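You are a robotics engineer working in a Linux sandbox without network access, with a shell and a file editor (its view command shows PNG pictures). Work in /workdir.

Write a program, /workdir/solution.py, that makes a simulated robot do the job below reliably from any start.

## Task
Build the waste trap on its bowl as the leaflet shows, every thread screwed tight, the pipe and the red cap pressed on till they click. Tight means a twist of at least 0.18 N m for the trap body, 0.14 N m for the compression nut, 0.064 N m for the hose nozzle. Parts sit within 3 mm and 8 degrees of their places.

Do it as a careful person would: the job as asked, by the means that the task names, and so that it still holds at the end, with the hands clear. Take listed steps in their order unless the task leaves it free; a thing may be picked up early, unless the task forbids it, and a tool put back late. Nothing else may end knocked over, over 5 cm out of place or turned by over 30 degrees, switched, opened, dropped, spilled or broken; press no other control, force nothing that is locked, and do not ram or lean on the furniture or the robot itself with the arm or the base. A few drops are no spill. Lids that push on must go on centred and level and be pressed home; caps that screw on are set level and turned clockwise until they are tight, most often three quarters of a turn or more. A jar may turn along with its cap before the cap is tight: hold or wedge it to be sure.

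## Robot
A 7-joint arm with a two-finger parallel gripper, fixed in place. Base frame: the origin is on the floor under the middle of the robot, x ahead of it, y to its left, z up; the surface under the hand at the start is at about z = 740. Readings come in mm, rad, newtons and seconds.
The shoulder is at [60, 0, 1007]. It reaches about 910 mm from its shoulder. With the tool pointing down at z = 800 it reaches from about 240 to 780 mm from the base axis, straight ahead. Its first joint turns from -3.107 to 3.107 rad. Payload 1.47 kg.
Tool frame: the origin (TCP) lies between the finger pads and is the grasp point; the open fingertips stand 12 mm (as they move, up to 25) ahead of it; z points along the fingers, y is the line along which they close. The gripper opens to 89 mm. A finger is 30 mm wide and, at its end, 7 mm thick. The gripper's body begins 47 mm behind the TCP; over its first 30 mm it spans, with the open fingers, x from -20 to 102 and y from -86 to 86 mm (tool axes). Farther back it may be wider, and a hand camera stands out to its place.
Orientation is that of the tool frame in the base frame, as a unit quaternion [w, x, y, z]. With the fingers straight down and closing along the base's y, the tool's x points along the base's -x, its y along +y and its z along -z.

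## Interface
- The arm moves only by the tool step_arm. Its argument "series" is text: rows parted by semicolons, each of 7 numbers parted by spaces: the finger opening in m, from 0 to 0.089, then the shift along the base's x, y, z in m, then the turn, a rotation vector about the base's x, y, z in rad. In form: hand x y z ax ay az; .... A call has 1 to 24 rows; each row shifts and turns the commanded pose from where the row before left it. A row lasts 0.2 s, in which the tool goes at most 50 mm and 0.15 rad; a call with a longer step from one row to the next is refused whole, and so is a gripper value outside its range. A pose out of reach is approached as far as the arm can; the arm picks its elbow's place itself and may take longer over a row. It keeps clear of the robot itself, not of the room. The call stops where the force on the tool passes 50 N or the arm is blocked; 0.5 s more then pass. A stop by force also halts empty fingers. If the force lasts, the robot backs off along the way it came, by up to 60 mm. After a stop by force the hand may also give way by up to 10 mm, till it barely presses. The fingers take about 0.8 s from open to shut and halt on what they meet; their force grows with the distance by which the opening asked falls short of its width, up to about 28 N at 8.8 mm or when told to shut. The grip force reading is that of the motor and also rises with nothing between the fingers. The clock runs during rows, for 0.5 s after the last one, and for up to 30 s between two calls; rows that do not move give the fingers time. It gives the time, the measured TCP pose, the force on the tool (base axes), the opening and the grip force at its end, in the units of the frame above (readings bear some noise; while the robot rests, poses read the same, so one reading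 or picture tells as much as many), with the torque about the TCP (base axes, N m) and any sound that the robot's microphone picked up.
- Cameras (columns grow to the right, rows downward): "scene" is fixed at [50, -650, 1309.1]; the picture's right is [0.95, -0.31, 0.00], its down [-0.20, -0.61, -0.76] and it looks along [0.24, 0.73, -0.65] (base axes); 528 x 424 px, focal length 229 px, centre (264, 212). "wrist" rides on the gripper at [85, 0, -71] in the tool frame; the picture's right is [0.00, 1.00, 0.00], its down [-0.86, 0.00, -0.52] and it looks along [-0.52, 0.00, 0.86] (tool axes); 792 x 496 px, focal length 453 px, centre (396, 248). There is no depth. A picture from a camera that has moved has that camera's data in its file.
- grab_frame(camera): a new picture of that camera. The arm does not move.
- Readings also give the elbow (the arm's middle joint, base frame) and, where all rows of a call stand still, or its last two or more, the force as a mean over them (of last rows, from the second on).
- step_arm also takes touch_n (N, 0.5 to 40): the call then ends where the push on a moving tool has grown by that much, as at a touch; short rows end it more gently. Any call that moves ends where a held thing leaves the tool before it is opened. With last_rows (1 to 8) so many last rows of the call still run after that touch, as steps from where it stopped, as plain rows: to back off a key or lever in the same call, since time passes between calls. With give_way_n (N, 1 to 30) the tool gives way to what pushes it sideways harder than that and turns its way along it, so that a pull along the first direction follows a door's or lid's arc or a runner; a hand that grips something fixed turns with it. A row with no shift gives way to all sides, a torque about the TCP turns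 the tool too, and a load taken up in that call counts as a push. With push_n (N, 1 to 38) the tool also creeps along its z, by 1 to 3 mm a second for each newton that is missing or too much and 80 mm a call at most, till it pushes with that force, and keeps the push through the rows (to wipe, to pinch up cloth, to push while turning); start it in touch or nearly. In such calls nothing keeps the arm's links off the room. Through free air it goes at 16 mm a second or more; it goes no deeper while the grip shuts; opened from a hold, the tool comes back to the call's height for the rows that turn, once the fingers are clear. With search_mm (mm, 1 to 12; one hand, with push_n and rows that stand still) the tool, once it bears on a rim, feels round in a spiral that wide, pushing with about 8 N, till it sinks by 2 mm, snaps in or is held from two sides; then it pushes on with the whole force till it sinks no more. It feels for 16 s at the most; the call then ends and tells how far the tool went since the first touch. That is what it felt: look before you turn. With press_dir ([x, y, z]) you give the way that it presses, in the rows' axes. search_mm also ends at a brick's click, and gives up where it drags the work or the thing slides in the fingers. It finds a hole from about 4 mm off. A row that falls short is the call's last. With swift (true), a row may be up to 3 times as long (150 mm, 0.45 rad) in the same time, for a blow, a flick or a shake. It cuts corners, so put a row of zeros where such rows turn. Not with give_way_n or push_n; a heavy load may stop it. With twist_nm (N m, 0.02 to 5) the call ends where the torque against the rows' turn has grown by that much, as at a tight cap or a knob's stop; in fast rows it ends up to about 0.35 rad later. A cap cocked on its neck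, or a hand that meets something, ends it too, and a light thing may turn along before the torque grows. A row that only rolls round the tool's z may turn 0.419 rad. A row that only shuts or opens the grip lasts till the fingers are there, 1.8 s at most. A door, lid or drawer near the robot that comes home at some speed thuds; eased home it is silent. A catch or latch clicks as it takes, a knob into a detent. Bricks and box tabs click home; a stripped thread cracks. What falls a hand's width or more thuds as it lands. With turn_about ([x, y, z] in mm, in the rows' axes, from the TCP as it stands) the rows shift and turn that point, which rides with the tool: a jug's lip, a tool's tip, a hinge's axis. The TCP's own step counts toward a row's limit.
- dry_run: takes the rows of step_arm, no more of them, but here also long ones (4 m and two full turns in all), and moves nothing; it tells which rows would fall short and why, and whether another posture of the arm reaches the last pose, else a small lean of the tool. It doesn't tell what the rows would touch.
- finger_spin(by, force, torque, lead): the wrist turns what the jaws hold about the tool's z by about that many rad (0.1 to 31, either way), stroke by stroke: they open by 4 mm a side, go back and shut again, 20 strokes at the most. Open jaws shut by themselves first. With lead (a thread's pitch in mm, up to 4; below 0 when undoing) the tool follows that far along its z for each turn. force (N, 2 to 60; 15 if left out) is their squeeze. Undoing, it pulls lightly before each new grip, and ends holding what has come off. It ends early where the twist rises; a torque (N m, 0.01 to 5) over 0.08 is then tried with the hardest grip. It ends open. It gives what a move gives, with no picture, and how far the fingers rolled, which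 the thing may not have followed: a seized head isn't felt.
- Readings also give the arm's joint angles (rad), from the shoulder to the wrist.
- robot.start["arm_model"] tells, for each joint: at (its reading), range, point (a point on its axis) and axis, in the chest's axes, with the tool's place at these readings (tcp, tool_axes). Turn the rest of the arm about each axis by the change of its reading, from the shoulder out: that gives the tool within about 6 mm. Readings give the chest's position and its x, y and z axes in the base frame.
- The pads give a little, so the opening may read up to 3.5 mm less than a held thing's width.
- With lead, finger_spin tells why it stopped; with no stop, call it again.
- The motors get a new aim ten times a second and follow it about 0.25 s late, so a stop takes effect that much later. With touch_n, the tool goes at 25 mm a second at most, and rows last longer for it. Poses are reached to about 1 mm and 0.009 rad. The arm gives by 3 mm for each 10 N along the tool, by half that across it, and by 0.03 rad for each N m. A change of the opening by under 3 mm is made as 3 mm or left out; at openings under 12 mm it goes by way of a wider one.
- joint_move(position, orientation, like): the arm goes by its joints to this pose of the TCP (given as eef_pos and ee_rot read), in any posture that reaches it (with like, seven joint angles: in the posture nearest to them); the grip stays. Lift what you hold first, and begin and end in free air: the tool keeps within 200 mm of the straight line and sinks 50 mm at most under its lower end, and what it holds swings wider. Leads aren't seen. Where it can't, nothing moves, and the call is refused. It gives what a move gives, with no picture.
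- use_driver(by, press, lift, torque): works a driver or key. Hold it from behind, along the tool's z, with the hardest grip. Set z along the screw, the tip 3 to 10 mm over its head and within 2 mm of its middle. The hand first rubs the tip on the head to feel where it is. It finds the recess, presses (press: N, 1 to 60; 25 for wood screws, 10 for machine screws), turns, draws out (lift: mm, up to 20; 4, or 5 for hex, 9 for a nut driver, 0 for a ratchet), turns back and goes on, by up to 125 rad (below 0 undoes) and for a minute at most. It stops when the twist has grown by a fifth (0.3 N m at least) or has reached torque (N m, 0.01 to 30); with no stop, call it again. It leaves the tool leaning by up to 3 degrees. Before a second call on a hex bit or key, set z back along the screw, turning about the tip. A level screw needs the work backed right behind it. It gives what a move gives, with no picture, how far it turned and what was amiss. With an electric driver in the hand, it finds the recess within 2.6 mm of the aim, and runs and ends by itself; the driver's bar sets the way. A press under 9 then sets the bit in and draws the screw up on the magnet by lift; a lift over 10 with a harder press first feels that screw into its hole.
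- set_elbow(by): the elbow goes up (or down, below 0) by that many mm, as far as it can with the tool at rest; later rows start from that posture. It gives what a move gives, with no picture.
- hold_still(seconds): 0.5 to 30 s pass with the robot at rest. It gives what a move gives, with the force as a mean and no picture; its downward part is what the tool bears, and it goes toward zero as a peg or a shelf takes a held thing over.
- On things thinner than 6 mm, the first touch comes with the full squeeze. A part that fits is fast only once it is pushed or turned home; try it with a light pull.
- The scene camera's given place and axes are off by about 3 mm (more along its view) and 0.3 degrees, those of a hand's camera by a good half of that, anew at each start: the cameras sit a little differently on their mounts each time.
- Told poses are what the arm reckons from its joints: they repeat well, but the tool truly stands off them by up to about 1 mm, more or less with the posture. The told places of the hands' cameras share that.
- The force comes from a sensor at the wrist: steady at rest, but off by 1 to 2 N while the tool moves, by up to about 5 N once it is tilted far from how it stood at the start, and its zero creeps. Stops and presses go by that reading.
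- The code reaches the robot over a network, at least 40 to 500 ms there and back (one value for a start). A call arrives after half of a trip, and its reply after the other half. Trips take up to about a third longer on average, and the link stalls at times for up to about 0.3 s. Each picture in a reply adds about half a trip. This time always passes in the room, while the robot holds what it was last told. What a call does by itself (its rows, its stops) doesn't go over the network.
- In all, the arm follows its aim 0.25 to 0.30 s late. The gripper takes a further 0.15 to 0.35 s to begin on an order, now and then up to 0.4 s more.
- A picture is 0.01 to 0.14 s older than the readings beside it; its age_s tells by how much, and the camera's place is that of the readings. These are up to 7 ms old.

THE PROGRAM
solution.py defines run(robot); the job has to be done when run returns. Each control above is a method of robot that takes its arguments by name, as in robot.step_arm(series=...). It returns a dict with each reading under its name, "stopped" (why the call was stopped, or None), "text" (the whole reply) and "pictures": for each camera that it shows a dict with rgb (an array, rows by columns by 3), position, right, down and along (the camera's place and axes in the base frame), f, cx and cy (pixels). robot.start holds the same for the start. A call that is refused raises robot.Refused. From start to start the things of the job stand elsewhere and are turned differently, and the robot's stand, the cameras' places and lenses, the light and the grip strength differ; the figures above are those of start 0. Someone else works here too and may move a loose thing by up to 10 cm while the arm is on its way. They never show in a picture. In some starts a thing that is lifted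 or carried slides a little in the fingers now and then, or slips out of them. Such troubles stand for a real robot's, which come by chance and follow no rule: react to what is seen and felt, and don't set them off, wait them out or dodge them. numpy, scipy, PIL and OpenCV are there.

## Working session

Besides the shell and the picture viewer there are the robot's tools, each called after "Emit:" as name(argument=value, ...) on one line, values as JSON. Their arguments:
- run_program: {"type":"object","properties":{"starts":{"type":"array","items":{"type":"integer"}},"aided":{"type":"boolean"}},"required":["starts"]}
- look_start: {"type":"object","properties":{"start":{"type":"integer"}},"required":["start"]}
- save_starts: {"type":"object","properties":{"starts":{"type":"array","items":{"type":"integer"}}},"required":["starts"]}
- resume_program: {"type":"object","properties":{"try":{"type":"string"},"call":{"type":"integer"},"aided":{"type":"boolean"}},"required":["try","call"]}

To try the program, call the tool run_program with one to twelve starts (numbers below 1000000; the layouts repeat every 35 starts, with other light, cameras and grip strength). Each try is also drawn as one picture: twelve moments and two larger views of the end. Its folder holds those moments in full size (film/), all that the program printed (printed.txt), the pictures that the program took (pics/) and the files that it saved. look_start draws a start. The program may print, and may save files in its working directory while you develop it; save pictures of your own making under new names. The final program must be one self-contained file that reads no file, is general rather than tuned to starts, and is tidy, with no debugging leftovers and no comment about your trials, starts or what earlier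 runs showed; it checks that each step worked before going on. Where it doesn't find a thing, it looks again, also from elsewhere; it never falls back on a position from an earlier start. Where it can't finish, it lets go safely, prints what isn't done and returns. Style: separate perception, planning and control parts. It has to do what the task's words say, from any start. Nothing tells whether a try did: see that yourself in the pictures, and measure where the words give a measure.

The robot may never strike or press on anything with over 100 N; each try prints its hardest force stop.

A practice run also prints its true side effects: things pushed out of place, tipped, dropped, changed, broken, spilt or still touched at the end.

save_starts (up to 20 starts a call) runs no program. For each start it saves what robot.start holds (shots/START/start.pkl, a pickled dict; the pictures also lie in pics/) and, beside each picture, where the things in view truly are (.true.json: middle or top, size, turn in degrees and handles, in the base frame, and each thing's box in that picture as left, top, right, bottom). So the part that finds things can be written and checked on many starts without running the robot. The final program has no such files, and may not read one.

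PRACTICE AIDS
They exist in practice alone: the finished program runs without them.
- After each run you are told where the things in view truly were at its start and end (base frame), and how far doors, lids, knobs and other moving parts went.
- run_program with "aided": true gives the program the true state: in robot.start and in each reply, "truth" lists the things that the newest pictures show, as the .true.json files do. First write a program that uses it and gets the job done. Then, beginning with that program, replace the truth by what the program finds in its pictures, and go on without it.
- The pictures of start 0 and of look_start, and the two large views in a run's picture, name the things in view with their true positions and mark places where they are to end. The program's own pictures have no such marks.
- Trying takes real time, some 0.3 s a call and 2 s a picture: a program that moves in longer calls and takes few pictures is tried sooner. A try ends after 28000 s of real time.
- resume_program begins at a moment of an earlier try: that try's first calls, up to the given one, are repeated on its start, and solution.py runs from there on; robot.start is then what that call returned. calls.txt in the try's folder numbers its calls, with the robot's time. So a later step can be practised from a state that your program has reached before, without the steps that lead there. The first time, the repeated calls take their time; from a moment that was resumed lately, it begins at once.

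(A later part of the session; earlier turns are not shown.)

Emit:
run_program(starts=[1,2,3,5,6,16,18,19,23,27,28,29], aided=true)

```text
start 1: the program ran to its end; ended at 667 s after 511 calls; force stops 0; side effects: st inlet on the floor; st cone is still touched; picture: runs/030_start1/film.png
truly, at the start (base frame, mm): trap bowl stand middle [403.0, 407.0, 770.0], turned -148.0 degrees; sealing ring middle [222.0, 529.0, 768.0], turned -51.0 degrees; compression washer middle [160.0, 607.0, 769.0], turned -51.0 degrees; flat washer middle [633.0, 172.0, 768.0], turned -35.0 degrees; trap body middle [277.0, 647.0, 787.0], turned -78.0 degrees; compression nut middle [232.0, 737.0, 761.0], turned -51.0 degrees; inlet pipe middle [732.0, 217.0, 764.0], turned 83.0 degrees; hose nozzle middle [599.0, 234.0, 769.0], turned 163.0 degrees; blanking cap middle [618.0, 332.0, 758.0], turned -55.0 degrees; trap parts board middle [246.0, 612.0, 754.0], turned -51.0 degrees
truly, at the end (base frame, mm): trap bowl stand middle [403.0, 407.0, 770.0], turned -148.0 degrees; sealing ring middle [534.0, 429.0, 742.0], turned -96.0 degrees; compression washer middle [533.0, 431.0, 794.0], turned -94.0 degrees; trap body middle [277.0, 647.0, 787.0], turned -78.0 degrees; compression nut middle [262.0, 413.0, 749.0], turned -99.0 degrees; inlet pipe middle [344.0, -721.0, 19.0], turned 5.0 degrees; hose nozzle middle [600.0, 233.0, 769.0], turned 163.0 degrees; blanking cap middle [424.0, 246.0, 746.0], turned -126.0 degrees; inlet parts board middle [625.0, 263.0, 759.0], turned -35.0 degrees; trap leaflet middle [636.0, 652.0, 873.0], turned -46.0 degrees; trap parts board middle [245.0, 611.0, 754.0], turned -51.0 degrees

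start 2: the program ran to its end; ended at 526 s after 371 calls; force stops 0; side effects: st washer is still touched; picture: runs/030_start2/film.png
truly, at the start (base frame, mm): trap bowl stand middle [391.0, 522.0, 770.0], turned 18.0 degrees; sealing ring middle [176.0, 644.0, 768.0], turned -43.0 degrees; compression washer middle [103.0, 712.0, 769.0], turned -43.0 degrees; flat washer middle [580.0, 177.0, 768.0], turned -40.0 degrees; trap body middle [286.0, 671.0, 787.0], turned -177.0 degrees; compression nut middle [203.0, 751.0, 761.0], turned 63.0 degrees; inlet pipe middle [639.0, 263.0, 784.0], turned 126.0 degrees; hose nozzle middle [533.0, 238.0, 769.0], turned 88.0 degrees; blanking cap middle [634.0, 451.0, 746.0], turned 5.0 degrees
truly, at the end (base frame, mm): trap bowl stand middle [391.0, 522.0, 770.0], turned 18.0 degrees; sealing ring middle [176.0, 644.0, 768.0], turned -43.0 degrees; compression washer middle [103.0, 712.0, 769.0], turned -43.0 degrees; flat washer middle [454.0, -165.0, 1095.0], turned -101.0 degrees; trap body middle [422.0, 362.0, 779.0], turned 114.0 degrees; compression nut middle [237.0, 488.0, 749.0], turned -6.0 degrees; inlet pipe middle [457.0, 415.0, 761.0], turned 85.0 degrees; hose nozzle middle [533.0, 239.0, 769.0], turned 88.0 degrees; blanking cap middle [472.0, 534.0, 752.0], turned -36.0 degrees
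  out[tuple(slice1)] = (f[tuple(slice4)] - f[tuple(slice2)]) / (2. * ax_dx)
  out[tuple(slice1)] = (f[tuple(slice2)] - f[tuple(slice3)]) / dx_0
  out[tuple(slice1)] = (f[tuple(slice2)] - f[tuple(slice3)]) / dx_n
/workdir/dev/trap.py:584: RuntimeWarning: invalid value encountered in multiply
  step = np.linalg.solve(rows.T @ (rows * weight[:, None]) + firmness, rows.T @ (weight * miss) - firmness @ drift)
/workdir/dev/trap.py:513: RuntimeWarning: invalid value encountered in cast
  at = np.clip(np.round(pixels), 0, self.size - 1).astype(int)
ABORT

start 3: the program ran to its end; ended at 856 s after 484 calls; force stops 1, the hardest at 50 N; side effects: st nozzle on the floor; picture: runs/030_start3/film.png
truly, at the start (base frame, mm): trap bowl stand middle [376.0, 473.0, 770.0], turned 138.0 degrees; sealing ring middle [171.0, 602.0, 768.0], turned -53.0 degrees; compression washer middle [110.0, 682.0, 769.0], turned -53.0 degrees; flat washer middle [607.0, 219.0, 768.0], turned -34.0 degrees; trap body middle [310.0, 670.0, 787.0], turned -179.0 degrees; compression nut middle [217.0, 775.0, 761.0], turned -132.0 degrees; inlet pipe middle [585.0, 356.0, 771.0], turned 104.0 degrees; hose nozzle middle [731.0, 211.0, 752.0], turned 61.0 degrees; blanking cap middle [532.0, 188.0, 758.0], turned -20.0 degrees; trap parts board middle [196.0, 685.0, 754.0], turned -53.0 degrees
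truly, at the end (base frame, mm): trap bowl stand middle [376.0, 473.0, 770.0], turned 138.0 degrees; sealing ring middle [416.0, 322.0, 742.0], turned -127.0 degrees; compression washer middle [540.0, 324.0, 755.0], turned -93.0 degrees; flat washer middle [591.0, 211.0, 765.0], turned -51.0 degrees; trap body middle [307.0, 707.0, 787.0], turned -171.0 degrees; compression nut middle [214.0, 475.0, 749.0], turned -122.0 degrees; inlet pipe middle [693.0, 66.0, 759.0], turned 109.0 degrees; blanking cap middle [529.0, 182.0, 758.0], turned -22.0 degrees; inlet parts board middle [593.0, 303.0, 759.0], turned -34.0 degrees; trap leaflet middle [592.0, 710.0, 873.0], turned -43.0 degrees

start 5: the program ran to its end; ended at 708 s after 427 calls; force stops 0; side effects: none; picture: runs/030_start5/film.png
truly, at the start (base frame, mm): trap bowl stand middle [501.0, 392.0, 770.0], turned -168.0 degrees; sealing ring middle [273.0, 528.0, 768.0], turned -55.0 degrees; compression washer middle [215.0, 609.0, 769.0], turned -55.0 degrees; flat washer middle [717.0, 84.0, 768.0], turned -34.0 degrees; trap body middle [415.0, 577.0, 787.0], turned 49.0 degrees; compression nut middle [371.0, 729.0, 761.0], turned -34.0 degrees; inlet pipe middle [841.0, 164.0, 764.0], turned -31.0 degrees; hose nozzle middle [733.0, 161.0, 769.0], turned -123.0 degrees; blanking cap middle [517.0, 179.0, 746.0], turned -95.0 degrees
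truly, at the end (base frame, mm): trap bowl stand middle [501.0, 392.0, 770.0], turned -168.0 degrees; sealing ring middle [270.0, 530.0, 768.0], turned -58.0 degrees; compression washer middle [603.0, 136.0, 755.0], turned -109.0 degrees; flat washer middle [248.0, 567.0, 764.0], turned -1.0 degrees; trap body middle [412.0, 578.0, 787.0], turned 48.0 degrees; compression nut middle [329.0, 398.0, 749.0], turned -90.0 degrees; inlet pipe middle [316.0, 461.0, 763.0], turned 51.0 degrees; hose nozzle middle [733.0, 160.0, 769.0], turned -123.0 degrees; blanking cap middle [528.0, 227.0, 752.0], turned 89.0 degrees; inlet parts board middle [706.0, 174.0, 759.0], turned -33.0 degrees
  out[tuple(slice1)] = (f[tuple(slice4)] - f[tuple(slice2)]) / (2. * ax_dx)
  out[tuple(slice1)] = (f[tuple(slice2)] - f[tuple(slice3)]) / dx_0
  out[tuple(slice1)] = (f[tuple(slice2)] - f[tuple(slice3)]) / dx_n
/workdir/dev/trap.py:584: RuntimeWarning: invalid value encountered in multiply
  step = np.linalg.solve(rows.T @ (rows * weight[:, None]) + firmness, rows.T @ (weight * miss) - firmness @ drift)
/workdir/dev/trap.py:513: RuntimeWarning: invalid value encountered in cast
  at = np.clip(np.round(pixels), 0, self.size - 1).astype(int)

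start 6: the program ran to its end; ended at 815 s after 415 calls; force stops 1, the hardest at 50 N; side effects: st seal on the floor; picture: runs/030_start6/film.png
truly, at the start (base frame, mm): trap bowl stand middle [501.0, 417.0, 770.0], turned -9.0 degrees; sealing ring middle [246.0, 558.0, 768.0], turned -26.0 degrees; compression washer middle [157.0, 603.0, 769.0], turned -26.0 degrees; flat washer middle [674.0, 111.0, 768.0], turned -43.0 degrees; trap body middle [289.0, 763.0, 787.0], turned -120.0 degrees; compression nut middle [359.0, 623.0, 759.0], turned 150.0 degrees; inlet pipe middle [679.0, 239.0, 771.0], turned -38.0 degrees; hose nozzle middle [743.0, 143.0, 769.0], turned -26.0 degrees; trap parts board middle [233.0, 643.0, 754.0], turned -26.0 degrees
truly, at the end (base frame, mm): trap bowl stand middle [501.0, 417.0, 770.0], turned -9.0 degrees; trap body middle [484.0, 265.0, 775.0], turned -128.0 degrees; hose nozzle middle [743.0, 144.0, 769.0], turned -26.0 degrees; blanking cap middle [618.0, 101.0, 758.0], turned 88.0 degrees
ABORT

start 16: the program ran to its end; ended at 535 s after 330 calls; force stops 1, the hardest at 50 N; side effects: st washer on the floor; picture: runs/030_start16/film.png
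truly, at the start (base frame, mm): trap bowl stand middle [315.0, 396.0, 770.0], turned 156.0 degrees; flat washer middle [575.0, 174.0, 768.0], turned -41.0 degrees; trap body middle [347.0, 674.0, 784.0], turned 18.0 degrees; compression nut middle [137.0, 811.0, 758.0], turned 4.0 degrees; inlet pipe middle [625.0, 310.0, 797.0], turned -41.0 degrees; hose nozzle middle [682.0, 214.0, 769.0], turned 41.0 degrees; blanking cap middle [478.0, 300.0, 758.0], turned 80.0 degrees; inlet parts board middle [577.0, 267.0, 759.0], turned -41.0 degrees
truly, at the end (base frame, mm): trap bowl stand middle [315.0, 396.0, 770.0], turned 156.0 degrees; inlet pipe middle [219.0, 704.0, 771.0], turned -5.0 degrees; hose nozzle middle [682.0, 214.0, 769.0], turned 41.0 degrees
  out[tuple(slice1)] = (f[tuple(slice4)] - f[tuple(slice2)]) / (2. * ax_dx)
  out[tuple(slice1)] = (f[tuple(slice2)] - f[tuple(slice3)]) / dx_0
  out[tuple(slice1)] = (f[tuple(slice2)] - f[tuple(slice3)]) / dx_n
/workdir/dev/trap.py:584: RuntimeWarning: invalid value encountered in multiply
  step = np.linalg.solve(rows.T @ (rows * weight[:, None]) + firmness, rows.T @ (weight * miss) - firmness @ drift)
/workdir/dev/trap.py:513: RuntimeWarning: invalid value encountered in cast
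  at = np.clip(np.round(pixels), 0, self.size - 1).astype(int)
ABORT

start 18: the program ran to its end; ended at 667 s after 444 calls; force stops 0; side effects: st washer is still touched; picture: runs/030_start18/film.png
truly, at the start (base frame, mm): trap bowl stand middle [358.0, 313.0, 770.0], turned 43.0 degrees; sealing ring middle [134.0, 472.0, 768.0], turned -37.0 degrees; compression washer middle [53.0, 532.0, 769.0], turned -37.0 degrees; flat washer middle [581.0, 46.0, 768.0], turned -29.0 degrees; trap body middle [237.0, 575.0, 787.0], turned 37.0 degrees; compression nut middle [82.0, 416.0, 759.0], turned 58.0 degrees; inlet pipe middle [714.0, 141.0, 764.0], turned -43.0 degrees; hose nozzle middle [665.0, -31.0, 753.0], turned -109.0 degrees; blanking cap middle [543.0, 156.0, 758.0], turned 154.0 degrees; trap leaflet middle [562.0, 534.0, 873.0], turned -45.0 degrees; inlet parts board middle [563.0, 137.0, 759.0], turned -29.0 degrees; trap parts board middle [135.0, 558.0, 754.0], turned -37.0 degrees
truly, at the end (base frame, mm): trap bowl stand middle [358.0, 313.0, 770.0], turned 43.0 degrees; sealing ring middle [134.0, 472.0, 768.0], turned -37.0 degrees; compression washer middle [53.0, 532.0, 769.0], turned -37.0 degrees; flat washer middle [452.0, -163.0, 1112.0], turned -95.0 degrees; trap body middle [237.0, 575.0, 787.0], turned 37.0 degrees; compression nut middle [-68.0, 606.0, 749.0], turned -66.0 degrees; inlet pipe middle [291.0, 473.0, 759.0], turned 17.0 degrees; hose nozzle middle [588.0, -96.0, 753.0], turned 123.0 degrees; blanking cap middle [544.0, 158.0, 758.0], turned 155.0 degrees
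  out[tuple(slice1)] = (f[tuple(slice4)] - f[tuple(slice2)]) / (2. * ax_dx)
  out[tuple(slice1)] = (f[tuple(slice2)] - f[tuple(slice3)]) / dx_0
  out[tuple(slice1)] = (f[tuple(slice2)] - f[tuple(slice3)]) / dx_n
/workdir/dev/trap.py:584: RuntimeWarning: invalid value encountered in multiply
  step = np.linalg.solve(rows.T @ (rows * weight[:, None]) + firmness, rows.T @ (weight * miss) - firmness @ drift)
/workdir/dev/trap.py:513: RuntimeWarning: invalid value encountered in cast
  at = np.clip(np.round(pixels), 0, self.size - 1).astype(int)
ABORT

start 19: the program ran to its end; ended at 658 s after 477 calls; force stops 0; side effects: none; picture: runs/030_start19/film.png
truly, at the start (base frame, mm): trap bowl stand middle [496.0, 142.0, 770.0], turned 64.0 degrees; sealing ring middle [540.0, 353.0, 768.0], turned -82.0 degrees; compression washer middle [526.0, 452.0, 769.0], turned -82.0 degrees; flat washer middle [536.0, -217.0, 768.0], turned -71.0 degrees; trap body middle [687.0, 522.0, 787.0], turned -55.0 degrees; compression nut middle [447.0, 451.0, 758.0], turned -122.0 degrees; inlet pipe middle [622.0, -135.0, 774.0], turned -141.0 degrees; hose nozzle middle [584.0, -310.0, 753.0], turned 10.0 degrees; blanking cap middle [570.0, -102.0, 759.0], turned 144.0 degrees; inlet parts board middle [582.0, -137.0, 759.0], turned -71.0 degrees
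truly, at the end (base frame, mm): trap bowl stand middle [496.0, 142.0, 770.0], turned 64.0 degrees; sealing ring middle [551.0, 366.0, 765.0], turned -120.0 degrees; compression washer middle [430.0, 269.0, 744.0], turned -77.0 degrees; flat washer middle [536.0, -215.0, 768.0], turned -74.0 degrees; trap body middle [476.0, -373.0, 775.0], turned -144.0 degrees; trap parts board middle [603.0, 411.0, 754.0], turned -82.0 degrees

start 23: the program ran to its end; ended at 716 s after 495 calls; force stops 0; side effects: none; picture: runs/030_start23/film.png
truly, at the start (base frame, mm): trap bowl stand middle [398.0, 427.0, 770.0], turned -158.0 degrees; sealing ring middle [150.0, 615.0, 768.0], turned -60.0 degrees; compression washer middle [101.0, 702.0, 769.0], turned -60.0 degrees; flat washer middle [600.0, 164.0, 768.0], turned -56.0 degrees; trap body middle [295.0, 694.0, 787.0], turned 81.0 degrees; compression nut middle [230.0, 810.0, 761.0], turned 139.0 degrees; inlet pipe middle [669.0, 225.0, 784.0], turned 8.0 degrees; hose nozzle middle [561.0, 222.0, 769.0], turned -56.0 degrees; blanking cap middle [618.0, 442.0, 746.0], turned -36.0 degrees; inlet parts board middle [625.0, 253.0, 759.0], turned -56.0 degrees
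truly, at the end (base frame, mm): trap bowl stand middle [398.0, 427.0, 770.0], turned -158.0 degrees; sealing ring middle [162.0, 594.0, 764.0], turned -60.0 degrees; compression washer middle [304.0, 546.0, 744.0], turned -56.0 degrees; flat washer middle [600.0, 168.0, 768.0], turned -54.0 degrees; trap body middle [219.0, 700.0, 787.0], turned 82.0 degrees; compression nut middle [677.0, 43.0, 749.0], turned 17.0 degrees; inlet pipe middle [175.0, 455.0, 756.0], turned 139.0 degrees; hose nozzle middle [562.0, 225.0, 769.0], turned -56.0 degrees; blanking cap middle [383.0, 257.0, 746.0], turned -176.0 degrees; trap parts board middle [188.0, 691.0, 754.0], turned -60.0 degrees; trap leaflet middle [595.0, 712.0, 873.0], turned -46.0 degrees
truly, parts that move: worktop joint sample thumb wheel turns from 0 (shut) to 1080 (open) degrees: 0 at the start, 0 to 0 on the way, 0 at the end

start 27: the program ran to its end; ended at 773 s after 539 calls; force stops 0; side effects: st cone is still touched; picture: runs/030_start27/film.png
truly, at the start (base frame, mm): trap bowl stand middle [417.0, 386.0, 770.0], turned 115.0 degrees; sealing ring middle [244.0, 525.0, 768.0], turned -34.0 degrees; compression washer middle [161.0, 581.0, 769.0], turned -34.0 degrees; flat washer middle [621.0, 102.0, 768.0], turned -39.0 degrees; trap body middle [372.0, 569.0, 785.0], turned -4.0 degrees; compression nut middle [94.0, 538.0, 760.0], turned 136.0 degrees; inlet pipe middle [737.0, 155.0, 764.0], turned 65.0 degrees; hose nozzle middle [630.0, 227.0, 769.0], turned 35.0 degrees; blanking cap middle [472.0, 269.0, 746.0], turned -88.0 degrees; trap parts board middle [242.0, 611.0, 754.0], turned -34.0 degrees
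truly, at the end (base frame, mm): trap bowl stand middle [417.0, 386.0, 770.0], turned 115.0 degrees; sealing ring middle [17.0, 618.0, 742.0], turned -70.0 degrees; compression washer middle [394.0, 672.0, 1108.0], turned -114.0 degrees; flat washer middle [634.0, 105.0, 765.0], turned -31.0 degrees; trap body middle [699.0, -22.0, 775.0], turned -49.0 degrees; compression nut middle [257.0, 371.0, 749.0], turned 127.0 degrees; inlet pipe middle [491.0, 186.0, 768.0], turned -144.0 degrees; hose nozzle middle [632.0, 227.0, 769.0], turned 35.0 degrees; blanking cap middle [252.0, 373.0, 746.0], turned -107.0 degrees; trap parts board middle [242.0, 611.0, 754.0], turned -34.0 degrees; trap leaflet middle [662.0, 577.0, 873.0], turned -45.0 degrees
  out[tuple(slice1)] = (f[tuple(slice4)] - f[tuple(slice2)]) / (2. * ax_dx)
  out[tuple(slice1)] = (f[tuple(slice2)] - f[tuple(slice3)]) / dx_0
  out[tuple(slice1)] = (f[tuple(slice2)] - f[tuple(slice3)]) / dx_n
/workdir/dev/trap.py:584: RuntimeWarning: invalid value encountered in multiply
  step = np.linalg.solve(rows.T @ (rows * weight[:, None]) + firmness, rows.T @ (weight * miss) - firmness @ drift)
/workdir/dev/trap.py:513: RuntimeWarning: invalid value encountered in cast
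  at = np.clip(np.round(pixels), 0, self.size - 1).astype(int)

start 28: the program ran to its end; ended at 616 s after 460 calls; force stops 2, the hardest at 52 N; side effects: st board b is still touched; picture: runs/030_start28/film.png
truly, at the start (base frame, mm): trap bowl stand middle [430.0, 470.0, 770.0], turned 154.0 degrees; sealing ring middle [246.0, 567.0, 768.0], turned -38.0 degrees; compression washer middle [167.0, 628.0, 769.0], turned -38.0 degrees; flat washer middle [617.0, 133.0, 768.0], turned -42.0 degrees; trap body middle [392.0, 799.0, 767.0], turned -42.0 degrees; compression nut middle [185.0, 512.0, 758.0], turned 28.0 degrees; inlet pipe middle [774.0, 177.0, 763.0], turned 67.0 degrees; hose nozzle middle [653.0, 277.0, 769.0], turned -175.0 degrees; blanking cap middle [594.0, 424.0, 746.0], turned -7.0 degrees
truly, at the end (base frame, mm): trap bowl stand middle [430.0, 470.0, 770.0], turned 154.0 degrees; sealing ring middle [258.0, 566.0, 765.0], turned -41.0 degrees; compression washer middle [461.0, 322.0, 762.0], turned -93.0 degrees; trap body middle [392.0, 799.0, 767.0], turned -42.0 degrees; compression nut middle [289.0, 398.0, 749.0], turned 22.0 degrees; inlet pipe middle [428.0, 367.0, 763.0], turned 4.0 degrees; hose nozzle middle [652.0, 278.0, 769.0], turned -175.0 degrees; blanking cap middle [681.0, 482.0, 752.0], turned 50.0 degrees; inlet parts board middle [618.0, 227.0, 759.0], turned -43.0 degrees; trap leaflet middle [648.0, 661.0, 873.0], turned -43.0 degrees

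start 29: the program ran to its end; ended at 765 s after 504 calls; force stops 0; side effects: none; picture: runs/030_start29/film.png
truly, at the start (base frame, mm): trap bowl stand middle [309.0, 356.0, 770.0], turned -152.0 degrees; sealing ring middle [127.0, 512.0, 768.0], turned -48.0 degrees; compression washer middle [60.0, 586.0, 769.0], turned -48.0 degrees; flat washer middle [539.0, 100.0, 768.0], turned -45.0 degrees; trap body middle [285.0, 479.0, 767.0], turned 154.0 degrees; compression nut middle [100.0, 723.0, 758.0], turned 66.0 degrees; inlet pipe middle [615.0, 182.0, 779.0], turned 177.0 degrees; hose nozzle middle [626.0, 85.0, 757.0], turned -87.0 degrees; blanking cap middle [513.0, 73.0, 758.0], turned -59.0 degrees; inlet parts board middle [546.0, 192.0, 759.0], turned -45.0 degrees
truly, at the end (base frame, mm): trap bowl stand middle [309.0, 356.0, 770.0], turned -152.0 degrees; sealing ring middle [453.0, 363.0, 742.0], turned -100.0 degrees; compression washer middle [305.0, 503.0, 744.0], turned -92.0 degrees; flat washer middle [540.0, 98.0, 768.0], turned -58.0 degrees; trap body middle [394.0, 530.0, 775.0], turned -64.0 degrees; compression nut middle [616.0, -57.0, 749.0], turned 12.0 degrees; inlet pipe middle [480.0, 336.0, 763.0], turned 8.0 degrees; hose nozzle middle [626.0, 85.0, 757.0], turned -87.0 degrees; trap parts board middle [146.0, 596.0, 754.0], turned -48.0 degrees; trap leaflet middle [529.0, 602.0, 873.0], turned -45.0 degrees; inlet parts board middle [542.0, 192.0, 759.0], turned -46.0 degrees
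```

```bash
cd /workdir; for s in 1 2 3 5 6 16 18 19 23 27 28 29; do echo "--- $s"; grep -E "== (RESULT|HELD)" runs/030_start$s/log.txt | sed 's/== RESULT //; s/== HELD /  H /; s/true@0:\[[^]]*\]//; s/compression //; s/sealing //; s/Traceback.*//' | grep -v -E "(washer|ring) [0-9None]+ ok" | cut -c1-110 | tr '\n' ';' ; echo; done
```

```text
--- 1
inlet pipe FAIL the inlet pipe left the fingers;red cap ok;nut ok;flat washer 12 FAIL the fingers missed the flat washer;  H flat washer 20 onpeg True w 12.0 12.0  t2 y-36.0 z[804.0, 810.0];flat washer 0 FAIL the fingers missed the flat washer;flat washer None FAIL the fingers missed the flat washer;  H ring 22 onpeg True w 8.0 8.0  t1 y-51.0 z[806.0, 811.0];  H ring 30 onpeg True w 7.5 7.5  t2 y-52.0 z[803.0, 809.0];  H ring 12 onpeg True w 6.8 6.8  t1 y-51.0 z[804.0, 809.0];  H ring None onpeg False w 7.5 7.5  t0 y-91.0 z[780.0, 784.0];  H washer 0 onpeg True w 8.5 8.5  t0 y-51.0 z[806.0, 813.0];  H washer None onpeg False w 8.5 8.5  t0 y-96.0 z[780.0, 788.0];
--- 2
inlet pipe ok;red cap FAIL the arm was stopped on its way (it found no way there; nothing moved);trap body ok;nut ok;  H flat washer 20 onpeg True w 11.7 11.7  t2 y-39.0 z[804.0, 809.0];flat washer 0 CRASH ;    try: f(); say('== RESULT',label,'ok');flat washer 12 CRASH ;    try: f(); say('== RESULT',label,'ok');
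--- 3
inlet pipe ok;hose nozzle FAIL the arm was stopped on its way (it found no way there; nothing moved);trap body FAIL the trap body left the fingers;nut ok;flat washer 0 FAIL the fingers missed the flat washer;flat washer 12 FAIL the fingers missed the flat washer;flat washer 20 FAIL the flat washer left the fingers;flat washer None FAIL the fingers missed the flat washer;ring 12 FAIL the fingers missed the sealing ring;  H ring 22 onpeg True w 7.8 7.8  t2 y-48.0 z[804.0, 810.0];  H ring 30 onpeg True w 7.0 7.0  t3 y-48.0 z[802.0, 809.0];ring None FAIL the fingers missed the sealing ring;  H washer 0 onpeg True w 8.1 8.1  t0 y-54.0 z[806.0, 813.0];washer 0 FAIL the compression washer left the fingers;  H washer None onpeg False w 8.5 8.5  t0 y-103.0 z[792.0, 799.0];
--- 5
inlet pipe ok;red cap ok;nut ok;  H flat washer 20 onpeg True w 11.2 11.2  t1 y-33.0 z[805.0, 810.0];flat washer 0 CRASH ;    try: f(); say('== RESULT',label,'ok');flat washer 12 CRASH ;    try: f(); say('== RESULT',label,'ok');flat washer None CRASH ;    try: f(); say('== RESULT',label,'ok');ring 30 FAIL the fingers missed the sealing ring;ring 12 FAIL the fingers missed the sealing ring;ring 22 FAIL the fingers missed the sealing ring;ring None FAIL the fingers missed the sealing ring;  H washer 0 onpeg True w 8.5 8.5  t0 y-57.0 z[806.0, 813.0];  H washer None onpeg False w 8.8 8.5  t0 y-107.0 z[792.0, 799.0];
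--- 6
inlet pipe ok;trap body ok;nut FAIL the compression nut is no longer where it was;flat washer 0 FAIL the fingers missed the flat washer;flat washer 12 FAIL the fingers missed the flat washer;  H flat washer 20 onpeg True w 11.9 11.9  t2 y-50.0 z[804.0, 810.0];flat washer None FAIL the flat washer left the fingers;ring 12 FAIL the sealing ring left the fingers;ring 22 FAIL the sealing ring left the fingers;  H ring 30 onpeg False w 7.5 7.5  t0 y-173.0 z[792.0, 796.0];ring 30 FAIL the sealing ring left the fingers;
--- 16
inlet pipe FAIL the inlet pipe left the fingers;trap body ok;nut ok;flat washer 12 FAIL the flat washer left the fingers;  H flat washer 20 onpeg True w 11.2 11.2  t1 y-43.0 z[805.0, 810.0];flat washer 0 CRASH ;    try: f(); say('== RESULT',label,'ok');
--- 18
inlet pipe ok;hose nozzle FAIL there is no clear way;nut ok;flat washer 0 FAIL the fingers missed the flat washer;flat washer 12 FAIL the fingers missed the flat washer;  H flat washer 20 onpeg True w 11.8 11.8  t6 y-30.0 z[804.0, 814.0];  H flat washer None onpeg False w 11.1 11.1  t0 y-75.0 z[780.0, 784.0];ring 12 CRASH ;    try: f(); say('== RESULT',label,'ok');  H ring 22 onpeg True w 11.1 11.1  t0 y-37.0 z[766.0, 770.0];  H ring 30 onpeg True w 11.1 10.7  t0 y-37.0 z[766.0, 770.0];ring None CRASH ;    try: f(); say('== RESULT',label,'ok');washer 0 CRASH ;    try: f(); say('== RESULT',label,'ok');
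--- 19
inlet pipe ok;hose nozzle FAIL the arm was stopped on its way (it found no way there; nothing moved);trap body ok;nut ok;flat washer 12 FAIL the fingers missed the flat washer;  H flat washer 20 onpeg True w 12.1 12.1  t2 y-69.0 z[804.0, 810.0];flat washer 0 FAIL the fingers missed the flat washer;flat washer None FAIL the fingers missed the flat washer;ring 22 FAIL the sealing ring left the fingers;  H ring 30 onpeg True w 7.1 7.1  t22 y-81.0 z[789.0, 821.0];ring 12 FAIL the sealing ring left the fingers;ring None FAIL the fingers missed the sealing ring;  H washer 0 onpeg True w 8.4 8.4  t0 y-83.0 z[806.0, 813.0];  H washer None onpeg False w 8.7 8.4  t0 y-79.0 z[779.0, 787.0];
--- 23
inlet pipe ok;red cap FAIL no rest;trap body FAIL the trap body is no longer where it was;nut ok;  H flat washer 20 onpeg True w 12.0 12.0  t2 y-57.0 z[804.0, 810.0];flat washer 0 FAIL the fingers missed the flat washer;flat washer 12 FAIL the fingers missed the flat washer;flat washer None FAIL the fingers missed the flat washer;ring 30 FAIL the sealing ring left the fingers;ring 12 FAIL the fingers missed the sealing ring;ring 22 FAIL the fingers missed the sealing ring;ring None FAIL the fingers missed the sealing ring;  H washer 0 onpeg True w 8.4 8.4  t1 y-61.0 z[806.0, 814.0];  H washer None onpeg False w 8.4 8.4  t0 y-44.0 z[780.0, 787.0];
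--- 27
inlet pipe ok;red cap FAIL no rest;trap body ok;nut ok;flat washer 0 FAIL the fingers missed the flat washer;flat washer 12 FAIL the fingers missed the flat washer;flat washer 20 FAIL the flat washer left the fingers;flat washer None FAIL the fingers missed the flat washer;ring 12 FAIL the fingers missed the sealing ring;ring 22 FAIL the fingers missed the sealing ring;  H ring 30 onpeg True w 7.6 7.6  t24 y-37.0 z[789.0, 821.0];  H ring None onpeg False w 7.6 7.6  t0 y-74.0 z[780.0, 783.0];  H washer 0 onpeg True w 8.4 8.4  t0 y-35.0 z[806.0, 813.0];washer None CRASH ;    try: f(); say('== RESULT',label,'ok');
--- 28
inlet pipe ok;red cap ok;trap body FAIL there is no way to grip it;nut ok;flat washer 12 FAIL the fingers missed the flat washer;  H flat washer 20 onpeg True w 11.5 11.5  t2 y-32.0 z[804.0, 810.0];flat washer 0 FAIL the fingers missed the flat washer;flat washer None FAIL the fingers missed the flat washer;  H ring 22 onpeg True w 8.0 8.0  t5 y-40.0 z[802.0, 812.0];ring 30 FAIL the sealing ring left the fingers;ring 12 FAIL the fingers missed the sealing ring;ring None FAIL the fingers missed the sealing ring;  H washer 0 onpeg True w 8.8 8.8  t0 y-36.0 z[806.0, 814.0];washer None FAIL the arm was stopped on its way (the force on the tool passed its limit at 50 N (the readings ;
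--- 29
inlet pipe ok;trap body FAIL the fingers missed the trap body;nut ok;  H flat washer 20 onpeg True w 8.5 8.5  t11 y-57.0 z[799.0, 811.0];flat washer 0 FAIL the fingers missed the flat washer;flat washer 12 FAIL the fingers missed the flat washer;flat washer None FAIL the fingers missed the flat washer;  H ring 30 onpeg True w 7.0 7.0  t1 y-48.0 z[804.0, 808.0];  H ring 12 onpeg True w 6.7 6.7  t1 y-45.0 z[804.0, 809.0];  H ring 22 onpeg True w 7.8 7.8  t2 y-42.0 z[804.0, 810.0];  H ring None onpeg False w 7.8 7.8  t0 y-65.0 z[779.0, 783.0];  H washer 0 onpeg True w 8.9 8.9  t0 y-48.0 z[806.0, 813.0];  H washer None onpeg False w 8.9 8.9  t0 y-81.0 z[780.0, 787.0];
```

```bash
cd /workdir; cat > dev/v.sh <<'E'
#!/bin/bash
# v.sh run_start from-pattern to-pattern [all]
f=/workdir/runs/${1%_*}_start${1#*_}/log.txt
awk -v a="$2" -v b="$3" '!on&&$0~a{on=1;print;next} on{print; if($0~b) exit}' $f | { [ -n "$4" ] && cat || grep '^=='; } | sed -E "s/; the commanded pose (is now the measured one|now lies on.*)//; s/the force on the tool changed by as much as was ask[a-z]*/touch/; s/^== +/= /; s/ +/ /g; s/\[ /[/g; s/compression //g; s/T=\[[^]]*\] //; s/\{'touch_n': ([0-9.]*)\}/tn\1/; s/stopped in row/row/" | cut -c1-${W:-200}
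E
chmod +x dev/v.sh; dev/v.sh 030_1 "== locate.inlet" "RESULT"; dev/v.sh 030_1 "read_hold.inlet" "RESULT" 1 | tail -8; echo; dev/v.sh 030_16 "== locate.inlet" "RESULT";  dev/v.sh 030_16 "read_hold.inlet" "RESULT" 1 | tail -8
```

```text
= locate(inlet pipe) #34 t=35
= search(inlet pipe [pic12 pic13]) -> S(<[689.2 246.3 772.1] t89.7 y-96.5> o0.96 s0.53 m1.12) mid[731.2 217.7 764.7] true@0:[732.0, 217.0, 764.0] t90 y83.0 z[721.0, 806.0]
= locate -> <[689.2 246.3 772.1] t89.7 y-96.5> 
= transfer(inlet pipe <[689.2 246.3 772.1] t89.7 y-96.5>) -> T(G(w55/69 <[-81.7 0. -1.3] t80.0 y93.2>) rest <[748. 55.6 771.1] t90.0 y130.0>) 
= pick(G(w55/69 <[-81.7 0. -1.3] t80.0 y93.2>)) #41 t=74
= recheck(inlet pipe pic14) -> <[689.7 246.3 771.9] t89.6 y-96.7> mid[731.6 217.5 764.4] true@0:[732.0, 217.0, 764.0] t90 y83.0 z[721.0, 806.0]
= close_on(G(w55/69 <[-81.7 0. -1.3] t80.0 y93.2>) <[689.7 246.3 771.9] t89.6 y-96.7>) -> None 
= read_hold(inlet pipe <[-82.1 -0.5 -0.6] t80.3 y93.3> <[769.9 236.3 825.4] t169.8 y-6.7> pic15) -> <[-81.8 -0.5 -1.3] t79.6 y93.7> true@0:[731.0, 217.0, 804.0] t90 y83.0 z[761.0, 846.0]
= put_down(<[748. 55.6 771.1] t90.0 y130.0>) #54 t=94
= read_hold(inlet pipe <[-81.8 -0.5 -1.3] t79.6 y93.7> <[685.9 3.9 824.4] t169.6 y-139.6> pic16) -> <[-81.7 -0.5 -1.4] t79.6 y93.8> true@0:[698.0, 45.0, 803.0] t90 y-50.0 z[760.0, 845.0]
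= set_down(<[748. 55.6 771.1] t90.0 y130.0>) -> None 
= locate(inlet pipe) #64 t=110
= search(inlet pipe [pic17 pic18]) -> S(<[752.7 56.1 760. ] t83.4 y131.2> o0.97 s0.48 m1.13) mid[702.4 45.7 760.2] true@0:[703.0, 45.0, 759.0] t84 y-49.0 z[717.0, 801.0]
= locate -> <[752.7 56.1 760. ] t83.4 y131.2> 
= transfer(inlet pipe <[752.7 56.1 760. ] t83.4 y131.2>) -> T(G(w55/69 <[41.5 0. 85. ] t150.0 y-87.0>) rest None) 
= pick(G(w55/69 <[41.5 0. 85. ] t150.0 y-87.0>)) #73 t=120
= recheck(inlet pipe pic19) -> <[752.1 55.8 760.1] t83.6 y131.2> mid[701.8 45.3 760.1] true@0:[703.0, 45.0, 759.0] t84 y-49.0 z[717.0, 801.0]
= close_on(G(w55/69 <[41.5 0. 85. ] t150.0 y-87.0>) <[752.1 55.8 760.1] t83.6 y131.2>) -> None 
= read_hold(inlet pipe <[42. -0.1 85. ] t149.9 y-87.2> <[679.2 -2.8 816.4] t125.3 y60.9> pic20) -> <[41.5 -0.4 85.7] t149.3 y-86.5> true@0:[702.0, 45.0, 798.0] t84 y-49.0 z[757.0, 840.0]
= read_hold(inlet pipe <[41.5 -0.4 85.7] t149.3 y-86.5> <[679.5 -2.5 816.8] t125.2 y61.0> pic21) -> <[41.7 -0.2 86. ] t149.4 y-86.5> true@0:[703.0, 46.0, 799.0] t84 y-49.0 z[757.0, 841.0]
= FETCHED inlet pipe G(w55/69 <[41.7 -0.2 86. ] t149.4 y-86.5>) <[752.6 56.5 799.5] t84.2 y131.3> true@0:[703.0, 46.0, 799.0] t84 y-49.0 z[757.0, 841.0]
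= put_down(<[422.9 221.5 740. ] t0.1 y85.8>) #91 t=146
= HEARD ['heard: thud'] #92
= put_down SETBACK the inlet pipe left the fingers
= RESULT inlet pipe FAIL the inlet pipe left the fingers
#90 step_1 p=[679.5 -2.5 816.8] tl=54.8 j7=-2.70 F=[-0.2 -1.5 0.6] w=54.8/0 ff=28.0 
= read_hold(inlet pipe <[41.5 -0.4 85.7] t149.3 y-86.5> <[679.5 -2.5 816.8] t125.2 y61.0> pic21) -> <[41.7 -0.2 86. ] t149.4 y-86.5> true@0:[703.0, 46.0, 799.0] t84 y-49.0 z[757.0, 841.0]
= FETCHED inlet pipe G(w55/69 <[41.7 -0.2 86. ] t149.4 y-86.5>) <[752.6 56.5 799.5] t84.2 y131.3> true@0:[703.0, 46.0, 799.0] t84 y-49.0 z[757.0, 841.0]
= put_down(<[422.9 221.5 740. ] t0.1 y85.8>) #91 t=146
#92 joint p=[680.7 -0.6 941.2] tl=54.7 j7=-2.30 F=[-0.9 -1.9 2.2] w=36.0/0 ff=1.8 ['heard: thud', 'stopped: the held thing left the tool; the commanded pose is now the m']
= HEARD ['heard: thud'] #92
= put_down SETBACK the inlet pipe left the fingers
= RESULT inlet pipe FAIL the inlet pipe left the fingers

= locate(inlet pipe) #34 t=40
= search(inlet pipe [pic12 pic13]) -> S(<[645.5 292. 752.8] t2.7 y138.8> o0.98 s0.61 m1.26) mid[625.1 309.6 796.5] true@0:[625.0, 310.0, 797.0] t3 y-41.0 z[749.0, 844.0] cpu5
= locate -> <[645.5 292. 752.8] t2.7 y138.8> 
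= transfer(inlet pipe <[645.5 292. 752.8] t2.7 y138.8>) -> T(G(w55/69 <[0. -0. 96.1] t180.0 y-112.4>) rest None) 
= pick(G(w55/69 <[0. -0. 96.1] t180.0 y-112.4>)) #40 t=79
= recheck(inlet pipe pic14) -> <[646.1 292. 753.6] t2.8 y138.9> mid[625.7 309.7 797.3] true@0:[625.0, 310.0, 797.0] t3 y-41.0 z[749.0, 844.0]
= close_on(G(w55/69 <[0. -0. 96.1] t180.0 y-112.4>) <[646.1 292. 753.6] t2.8 y138.9>) -> None 
= read_hold(inlet pipe <[-0.2 0.3 96.1] t179.9 y-112.3> <[641.3 296.3 889.3] t177.1 y26.6> pic15) -> <[-0.4 0.3 96.3] t179.6 y-111.9> true@0:[625.0, 311.0, 836.0] t3 y-41.0 z[788.0, 884.0]
= read_hold(inlet pipe <[-0.4 0.3 96.3] t179.6 y-111.9> <[641. 296.1 889.5] t177.0 y26.6> pic16) -> <[-0.5 -0. 96.3] t179.6 y-111.9> true@0:[624.0, 311.0, 836.0] t3 y-41.0 z[789.0, 884.0]
= FETCHED inlet pipe G(w55/69 <[-0.5 -0. 96.3] t179.6 y-111.9>) <[644.3 292.6 793.3] t3.1 y138.5> true@0:[624.0, 311.0, 836.0] t3 y-41.0 z[789.0, 884.0]
= put_down(<[442.4 527.1 740.1] t0.2 y171.9>) #56 t=107
= HEARD ['heard: thud, thud'] #58
= put_down SETBACK the inlet pipe left the fingers
= RESULT inlet pipe FAIL the inlet pipe left the fingers
= read_hold(inlet pipe <[-0.4 0.3 96.3] t179.6 y-111.9> <[641. 296.1 889.5] t177.0 y26.6> pic16) -> <[-0.5 -0. 96.3] t179.6 y-111.9> true@0:[624.0, 311.0, 836.0] t3 y-41.0 z[789.0, 884.0]
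= FETCHED inlet pipe G(w55/69 <[-0.5 -0. 96.3] t179.6 y-111.9>) <[644.3 292.6 793.3] t3.1 y138.5> true@0:[624.0, 311.0, 836.0] t3 y-41.0 z[789.0, 884.0]
= put_down(<[442.4 527.1 740.1] t0.2 y171.9>) #56 t=107
#57 joint p=[641.5 295.8 1016. ] tl=3.0 j7=0.03 F=[0. -0.2 -0.3] w=54.1/0 ff=26.8 
#58 joint p=[466.3 509.1 1016.2] tl=0.4 j7=-0.09 F=[-2.7 2.9 1.1] w=19.7/0 ff=2.2 ['heard: thud, thud', 'stopped: the held thing left the tool; the commanded pose is now the m']
= HEARD ['heard: thud, thud'] #58
= put_down SETBACK the inlet pipe left the fingers
= RESULT inlet pipe FAIL the inlet pipe left the fingers
```

```bash
cd /workdir; for s in 2 3 5 6 18 19 23 27 28 29; do echo "--- $s"; dev/v.sh 030_$s "== locate.inlet" "RESULT" | grep -E "transfer|read_hold|PUT|SETB" | sed -E 's/read_hold\(inlet pipe (<[^>]*>) <[^>]*> pic[0-9]*\)/rh \1/' | cut -c1-190; done
```

```text
--- 2
= transfer(inlet pipe <[600.9 291.5 765.1] t40.4 y-54.4>) -> T(G(w55/69 <[-28.4 -0. 91.1] t160.0 y55.5>) rest None) 
= rh <[-28.2 0.1 91.4] t160.1 y55.3> -> <[-28.1 0. 91.7] t159.7 y55.7> true@0:[638.0, 263.0, 823.0] t41 y125.0 z[751.0, 896.0]
= rh <[-28.1 0. 91.7] t159.7 y55.7> -> <[-28.2 -0.1 91.5] t159.6 y55.6> true@0:[638.0, 263.0, 823.0] t41 y126.0 z[750.0, 895.0]
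= rh <[-28.2 -0.1 91.5] t159.6 y55.6> -> <[-28.7 0.1 91.5] t159.6 y53.3> true@0:[407.0, 360.0, 823.0] t0 y149.0 z[778.0, 869.0]
= PUT <[387. 373.4 740.1] t0.2 y-33.9> true@0:[436.0, 373.0, 759.0] t84 y89.0 z[717.0, 801.0]
--- 3
= transfer(inlet pipe <[622.4 391.8 770.6] t83.8 y-75.8>) -> T(G(w55/69 <[41.5 0. 85. ] t150.0 y99.9>) rest None) 
= rh <[41.6 0.1 84.6] t149.8 y99.8> -> <[41.8 0.2 84.8] t149.6 y100.1> true@0:[584.0, 356.0, 810.0] t84 y104.0 z[769.0, 852.0]
= rh <[41.8 0.2 84.8] t149.6 y100.1> -> <[41.9 0.2 85.3] t149.8 y100.1> true@0:[585.0, 357.0, 811.0] t85 y104.0 z[770.0, 852.0]
= rh <[41.9 0.2 85.3] t149.8 y100.1> -> <[42.1 0. 85. ] t149.8 y102.1> true@0:[656.0, 62.0, 825.0] t1 y136.0 z[780.0, 871.0]
= PUT <[638.3 79.1 740.1] t0.2 y-41.5> true@0:[693.0, 66.0, 759.0] t84 y109.0 z[717.0, 801.0]
--- 5
= transfer(inlet pipe <[884.9 189.2 759.4] t84.2 y149.1>) -> T(G(w55/69 <[37. 0. 85.] t150.0 y-90.9>) rest None) 
= rh <[37.8 -0.3 84.8] t149.8 y-91.1> -> <[37.5 -0.3 85.5] t150.0 y-90.9> true@0:[841.0, 165.0, 804.0] t84 y-31.0 z[771.0, 837.0]
= rh <[37.5 -0.3 85.5] t150.0 y-90.9> -> <[37.5 0. 85.7] t150.0 y-91.0> true@0:[840.0, 164.0, 803.0] t84 y-31.0 z[771.0, 836.0]
= rh <[37.5 0. 85.7] t150.0 y-91.0> -> <[37.5 -0.2 85.7] t149.4 y-90.7> true@0:[329.0, 398.0, 825.0] t0 y-29.0 z[780.0, 870.0]
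= PUT <[350.4 386.2 740. ] t0.0 y151.2> true@0:[317.0, 434.0, 763.0] t75 y35.0 z[711.0, 815.0]
--- 6
= transfer(inlet pipe <[726.7 259.3 771.1] t84.4 y142.6>) -> T(G(w55/69 <[41.5 -0. 86.5] t150.0 y-86.7>) rest None) 
= rh <[41.5 0.2 86.4] t149.9 y-86.6> -> <[41.7 0. 86.7] t149.8 y-86.6> true@0:[680.0, 239.0, 810.0] t84 y-37.0 z[769.0, 852.0]
= rh <[41.7 0. 86.7] t149.8 y-86.6> -> <[41.3 0.5 87. ] t149.8 y-86.5> true@0:[680.0, 239.0, 810.0] t85 y-38.0 z[769.0, 852.0]
= rh <[41.3 0.5 87. ] t149.8 y-86.5> -> <[40. 0.4 87.5] t150.2 y-84.2> true@0:[340.0, 415.0, 825.0] t1 y-35.0 z[780.0, 871.0]
= PUT <[360.3 400.7 740. ] t0.1 y146.0> true@0:[352.0, 446.0, 759.0] t84 y-4.0 z[717.0, 801.0]
--- 18
= transfer(inlet pipe <[762.7 157.9 759.4] t83.7 y137.0>) -> T(G(w55/69 <[37. 0. 85.] t150.0 y-90.8>) rest None) 
= rh <[37.4 0.7 85.2] t150.1 y-90.6> -> <[37.3 0.1 85.5] t149.9 y-90.4> true@0:[714.0, 142.0, 804.0] t84 y-43.0 z[771.0, 836.0]
= rh <[37.3 0.1 85.5] t149.9 y-90.4> -> <[32.9 0.5 87.5] t152.7 y-90.7> true@0:[714.0, 142.0, 802.0] t81 y-43.0 z[765.0, 838.0]
= rh <[32.9 0.5 87.5] t152.7 y-90.7> -> <[32.7 0.2 87.4] t152.8 y-90.8> true@0:[296.0, 441.0, 824.0] t1 y-28.0 z[778.0, 869.0]
= PUT <[316.8 429.3 740.1] t0.4 y151.0> true@0:[291.0, 473.0, 759.0] t84 y17.0 z[717.0, 801.0]
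--- 19
= transfer(inlet pipe <[629.4 -187. 772.1] t76.1 y39.2>) -> T(G(w55/69 <[-41.5 0. 85. ] t150.0 y89.0>) rest None) 
= rh <[-41.5 0.1 85.5] t150.1 y89.0> -> <[-41.8 -0.1 85.7] t149.8 y89.1> true@0:[622.0, -136.0, 814.0] t77 y-141.0 z[763.0, 864.0]
= rh <[-41.8 -0.1 85.7] t149.8 y89.1> -> <[-42.1 -0. 85.6] t149.7 y89.1> true@0:[622.0, -136.0, 814.0] t77 y-141.0 z[764.0, 864.0]
= rh <[-42.1 -0. 85.6] t149.7 y89.1> -> <[-41.1 -0.1 85.7] t151.1 y87.9> true@0:[651.0, 104.0, 824.0] t2 y75.0 z[777.0, 870.0]
= PUT <[658.8 127.8 740. ] t0.1 y-109.0> true@0:[617.0, 81.0, 759.0] t84 y118.0 z[717.0, 801.0]
--- 23
= transfer(inlet pipe <[716.2 222.1 765.5] t39.3 y-171.6>) -> T(G(w55/69 <[14.4 0. 94.9] t170.0 y162.4>) rest None) 
= rh <[13.8 0.3 95.2] t170.1 y162.4> -> <[13.9 0.6 95.1] t170.0 y162.5> true@0:[668.0, 225.0, 823.0] t39 y8.0 z[752.0, 895.0]
= rh <[13.9 0.6 95.1] t170.0 y162.5> -> <[13.6 0.5 95. ] t170.0 y162.3> true@0:[668.0, 226.0, 823.0] t39 y8.0 z[751.0, 895.0]
= rh <[13.6 0.5 95. ] t170.0 y162.3> -> <[14. 0.7 95.2] t169.9 y162.3> true@0:[220.0, 494.0, 823.0] t1 y97.0 z[778.0, 869.0]
= PUT <[217.8 519.1 740.1] t0.4 y-82.6> true@0:[175.0, 455.0, 756.0] t90 y139.0 z[722.0, 791.0]
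--- 27
= transfer(inlet pipe <[706.3 194.8 773.2] t90.6 y-114.8>) -> T(G(w40/54 <[-10.4 0. 15.1] t90.0 y90.0>) rest <[749.9 -29.1 770.9] t90.0 y110.0>) 
= rh <[-10.4 -0. 15.5] t89.8 y90.2> -> <[-10.2 0. 15.6] t90.0 y90.1> true@0:[736.0, 155.0, 803.0] t91 y65.0 z[760.0, 847.0]
= rh <[-10.2 0. 15.6] t90.0 y90.1> -> <[-10.4 0.2 15.4] t89.9 y90.1> true@0:[700.0, -22.0, 802.0] t90 y-70.0 z[760.0, 844.0]
= transfer(inlet pipe <[753.7 -29.2 760.4] t84.5 y112.1>) -> T(G(w55/69 <[41.5 0. 85. ] t150.0 y-99.5>) rest None) 
= rh <[40.9 0.7 85.5] t150.2 y-99.5> -> <[40.6 0.4 86. ] t150.1 y-99.4> true@0:[702.0, -22.0, 798.0] t84 y-68.0 z[757.0, 840.0]
= rh <[40.6 0.4 86. ] t150.1 y-99.4> -> <[40.6 0.4 86.1] t150.1 y-99.4> true@0:[703.0, -22.0, 798.0] t84 y-68.0 z[757.0, 840.0]
= rh <[40.6 0.4 86.1] t150.1 y-99.4> -> <[40.3 0.5 85.9] t150.0 y-100.6> true@0:[529.0, 171.0, 837.0] t0 y-57.0 z[791.0, 882.0]
= PUT <[542.5 149.7 752. ] t0.1 y120.9> true@0:[490.0, 188.0, 768.0] t90 y-144.0 z[734.0, 803.0]
--- 28
= transfer(inlet pipe <[742.1 216. 772.9] t93.9 y-113.3>) -> T(G(w40/54 <[24.2 0. 10.1] t80.0 y-87.3>) rest <[477.5 319.1 768. ] t90.0 y130.0>) 
= rh <[24.5 0.4 9.9] t79.7 y-87.2> -> <[24.4 -0.3 10.2] t79.5 y-87.3> true@0:[774.0, 178.0, 803.0] t94 y67.0 z[760.0, 846.0]
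= rh <[24.4 -0.3 10.2] t79.5 y-87.3> -> <[23.8 -0.2 10.2] t79.6 y-87.3> true@0:[427.0, 308.0, 801.0] t90 y-50.0 z[761.0, 841.0]
= transfer(inlet pipe <[479.9 319.9 759.7] t84.3 y131.9>) -> T(G(w55/69 <[41.5 -0. 85. ] t150.0 y-99.9>) rest None) 
= rh <[41. -0.2 85. ] t150.1 y-99.9> -> <[41.2 -0.3 85.5] t149.7 y-100.0> true@0:[429.0, 308.0, 798.0] t85 y-48.0 z[757.0, 840.0]
= rh <[41.2 -0.3 85.5] t149.7 y-100.0> -> <[41.5 -0. 85.6] t150.2 y-101.5> true@0:[430.0, 308.0, 798.0] t84 y-48.0 z[755.0, 841.0]
= rh <[41.5 -0. 85.6] t150.2 y-101.5> -> <[40.9 -0.2 85.7] t150.1 y-101.7> true@0:[427.0, 308.0, 825.0] t0 y-37.0 z[780.0, 870.0]
= PUT <[447.5 293.6 740. ] t0.0 y143.2> true@0:[426.0, 357.0, 763.0] t75 y-2.0 z[711.0, 815.0]
--- 29
= transfer(inlet pipe <[582.3 142.9 769.5] t64.6 y-3.0>) -> T(G(w55/69 <[-41.5 0. 85. ] t150.0 y66.7>) rest None) 
= rh <[-41.7 -0.1 85.2] t150.0 y66.8> -> <[-41.7 0.2 85.2] t149.9 y66.8> true@0:[615.0, 182.0, 818.0] t65 y177.0 z[756.0, 881.0]
= rh <[-41.7 0.2 85.2] t149.9 y66.8> -> <[-41.7 0.3 85.3] t150.0 y66.9> true@0:[615.0, 182.0, 819.0] t65 y177.0 z[756.0, 881.0]
= rh <[-41.7 0.3 85.3] t150.0 y66.9> -> <[-40.7 0.4 85.2] t150.1 y66.6> true@0:[461.0, 361.0, 825.0] t0 y76.0 z[779.0, 870.0]
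= PUT <[467.1 385.3 740.1] t0.2 y-103.8> true@0:[478.0, 335.0, 763.0] t75 y8.0 z[711.0, 815.0]
```

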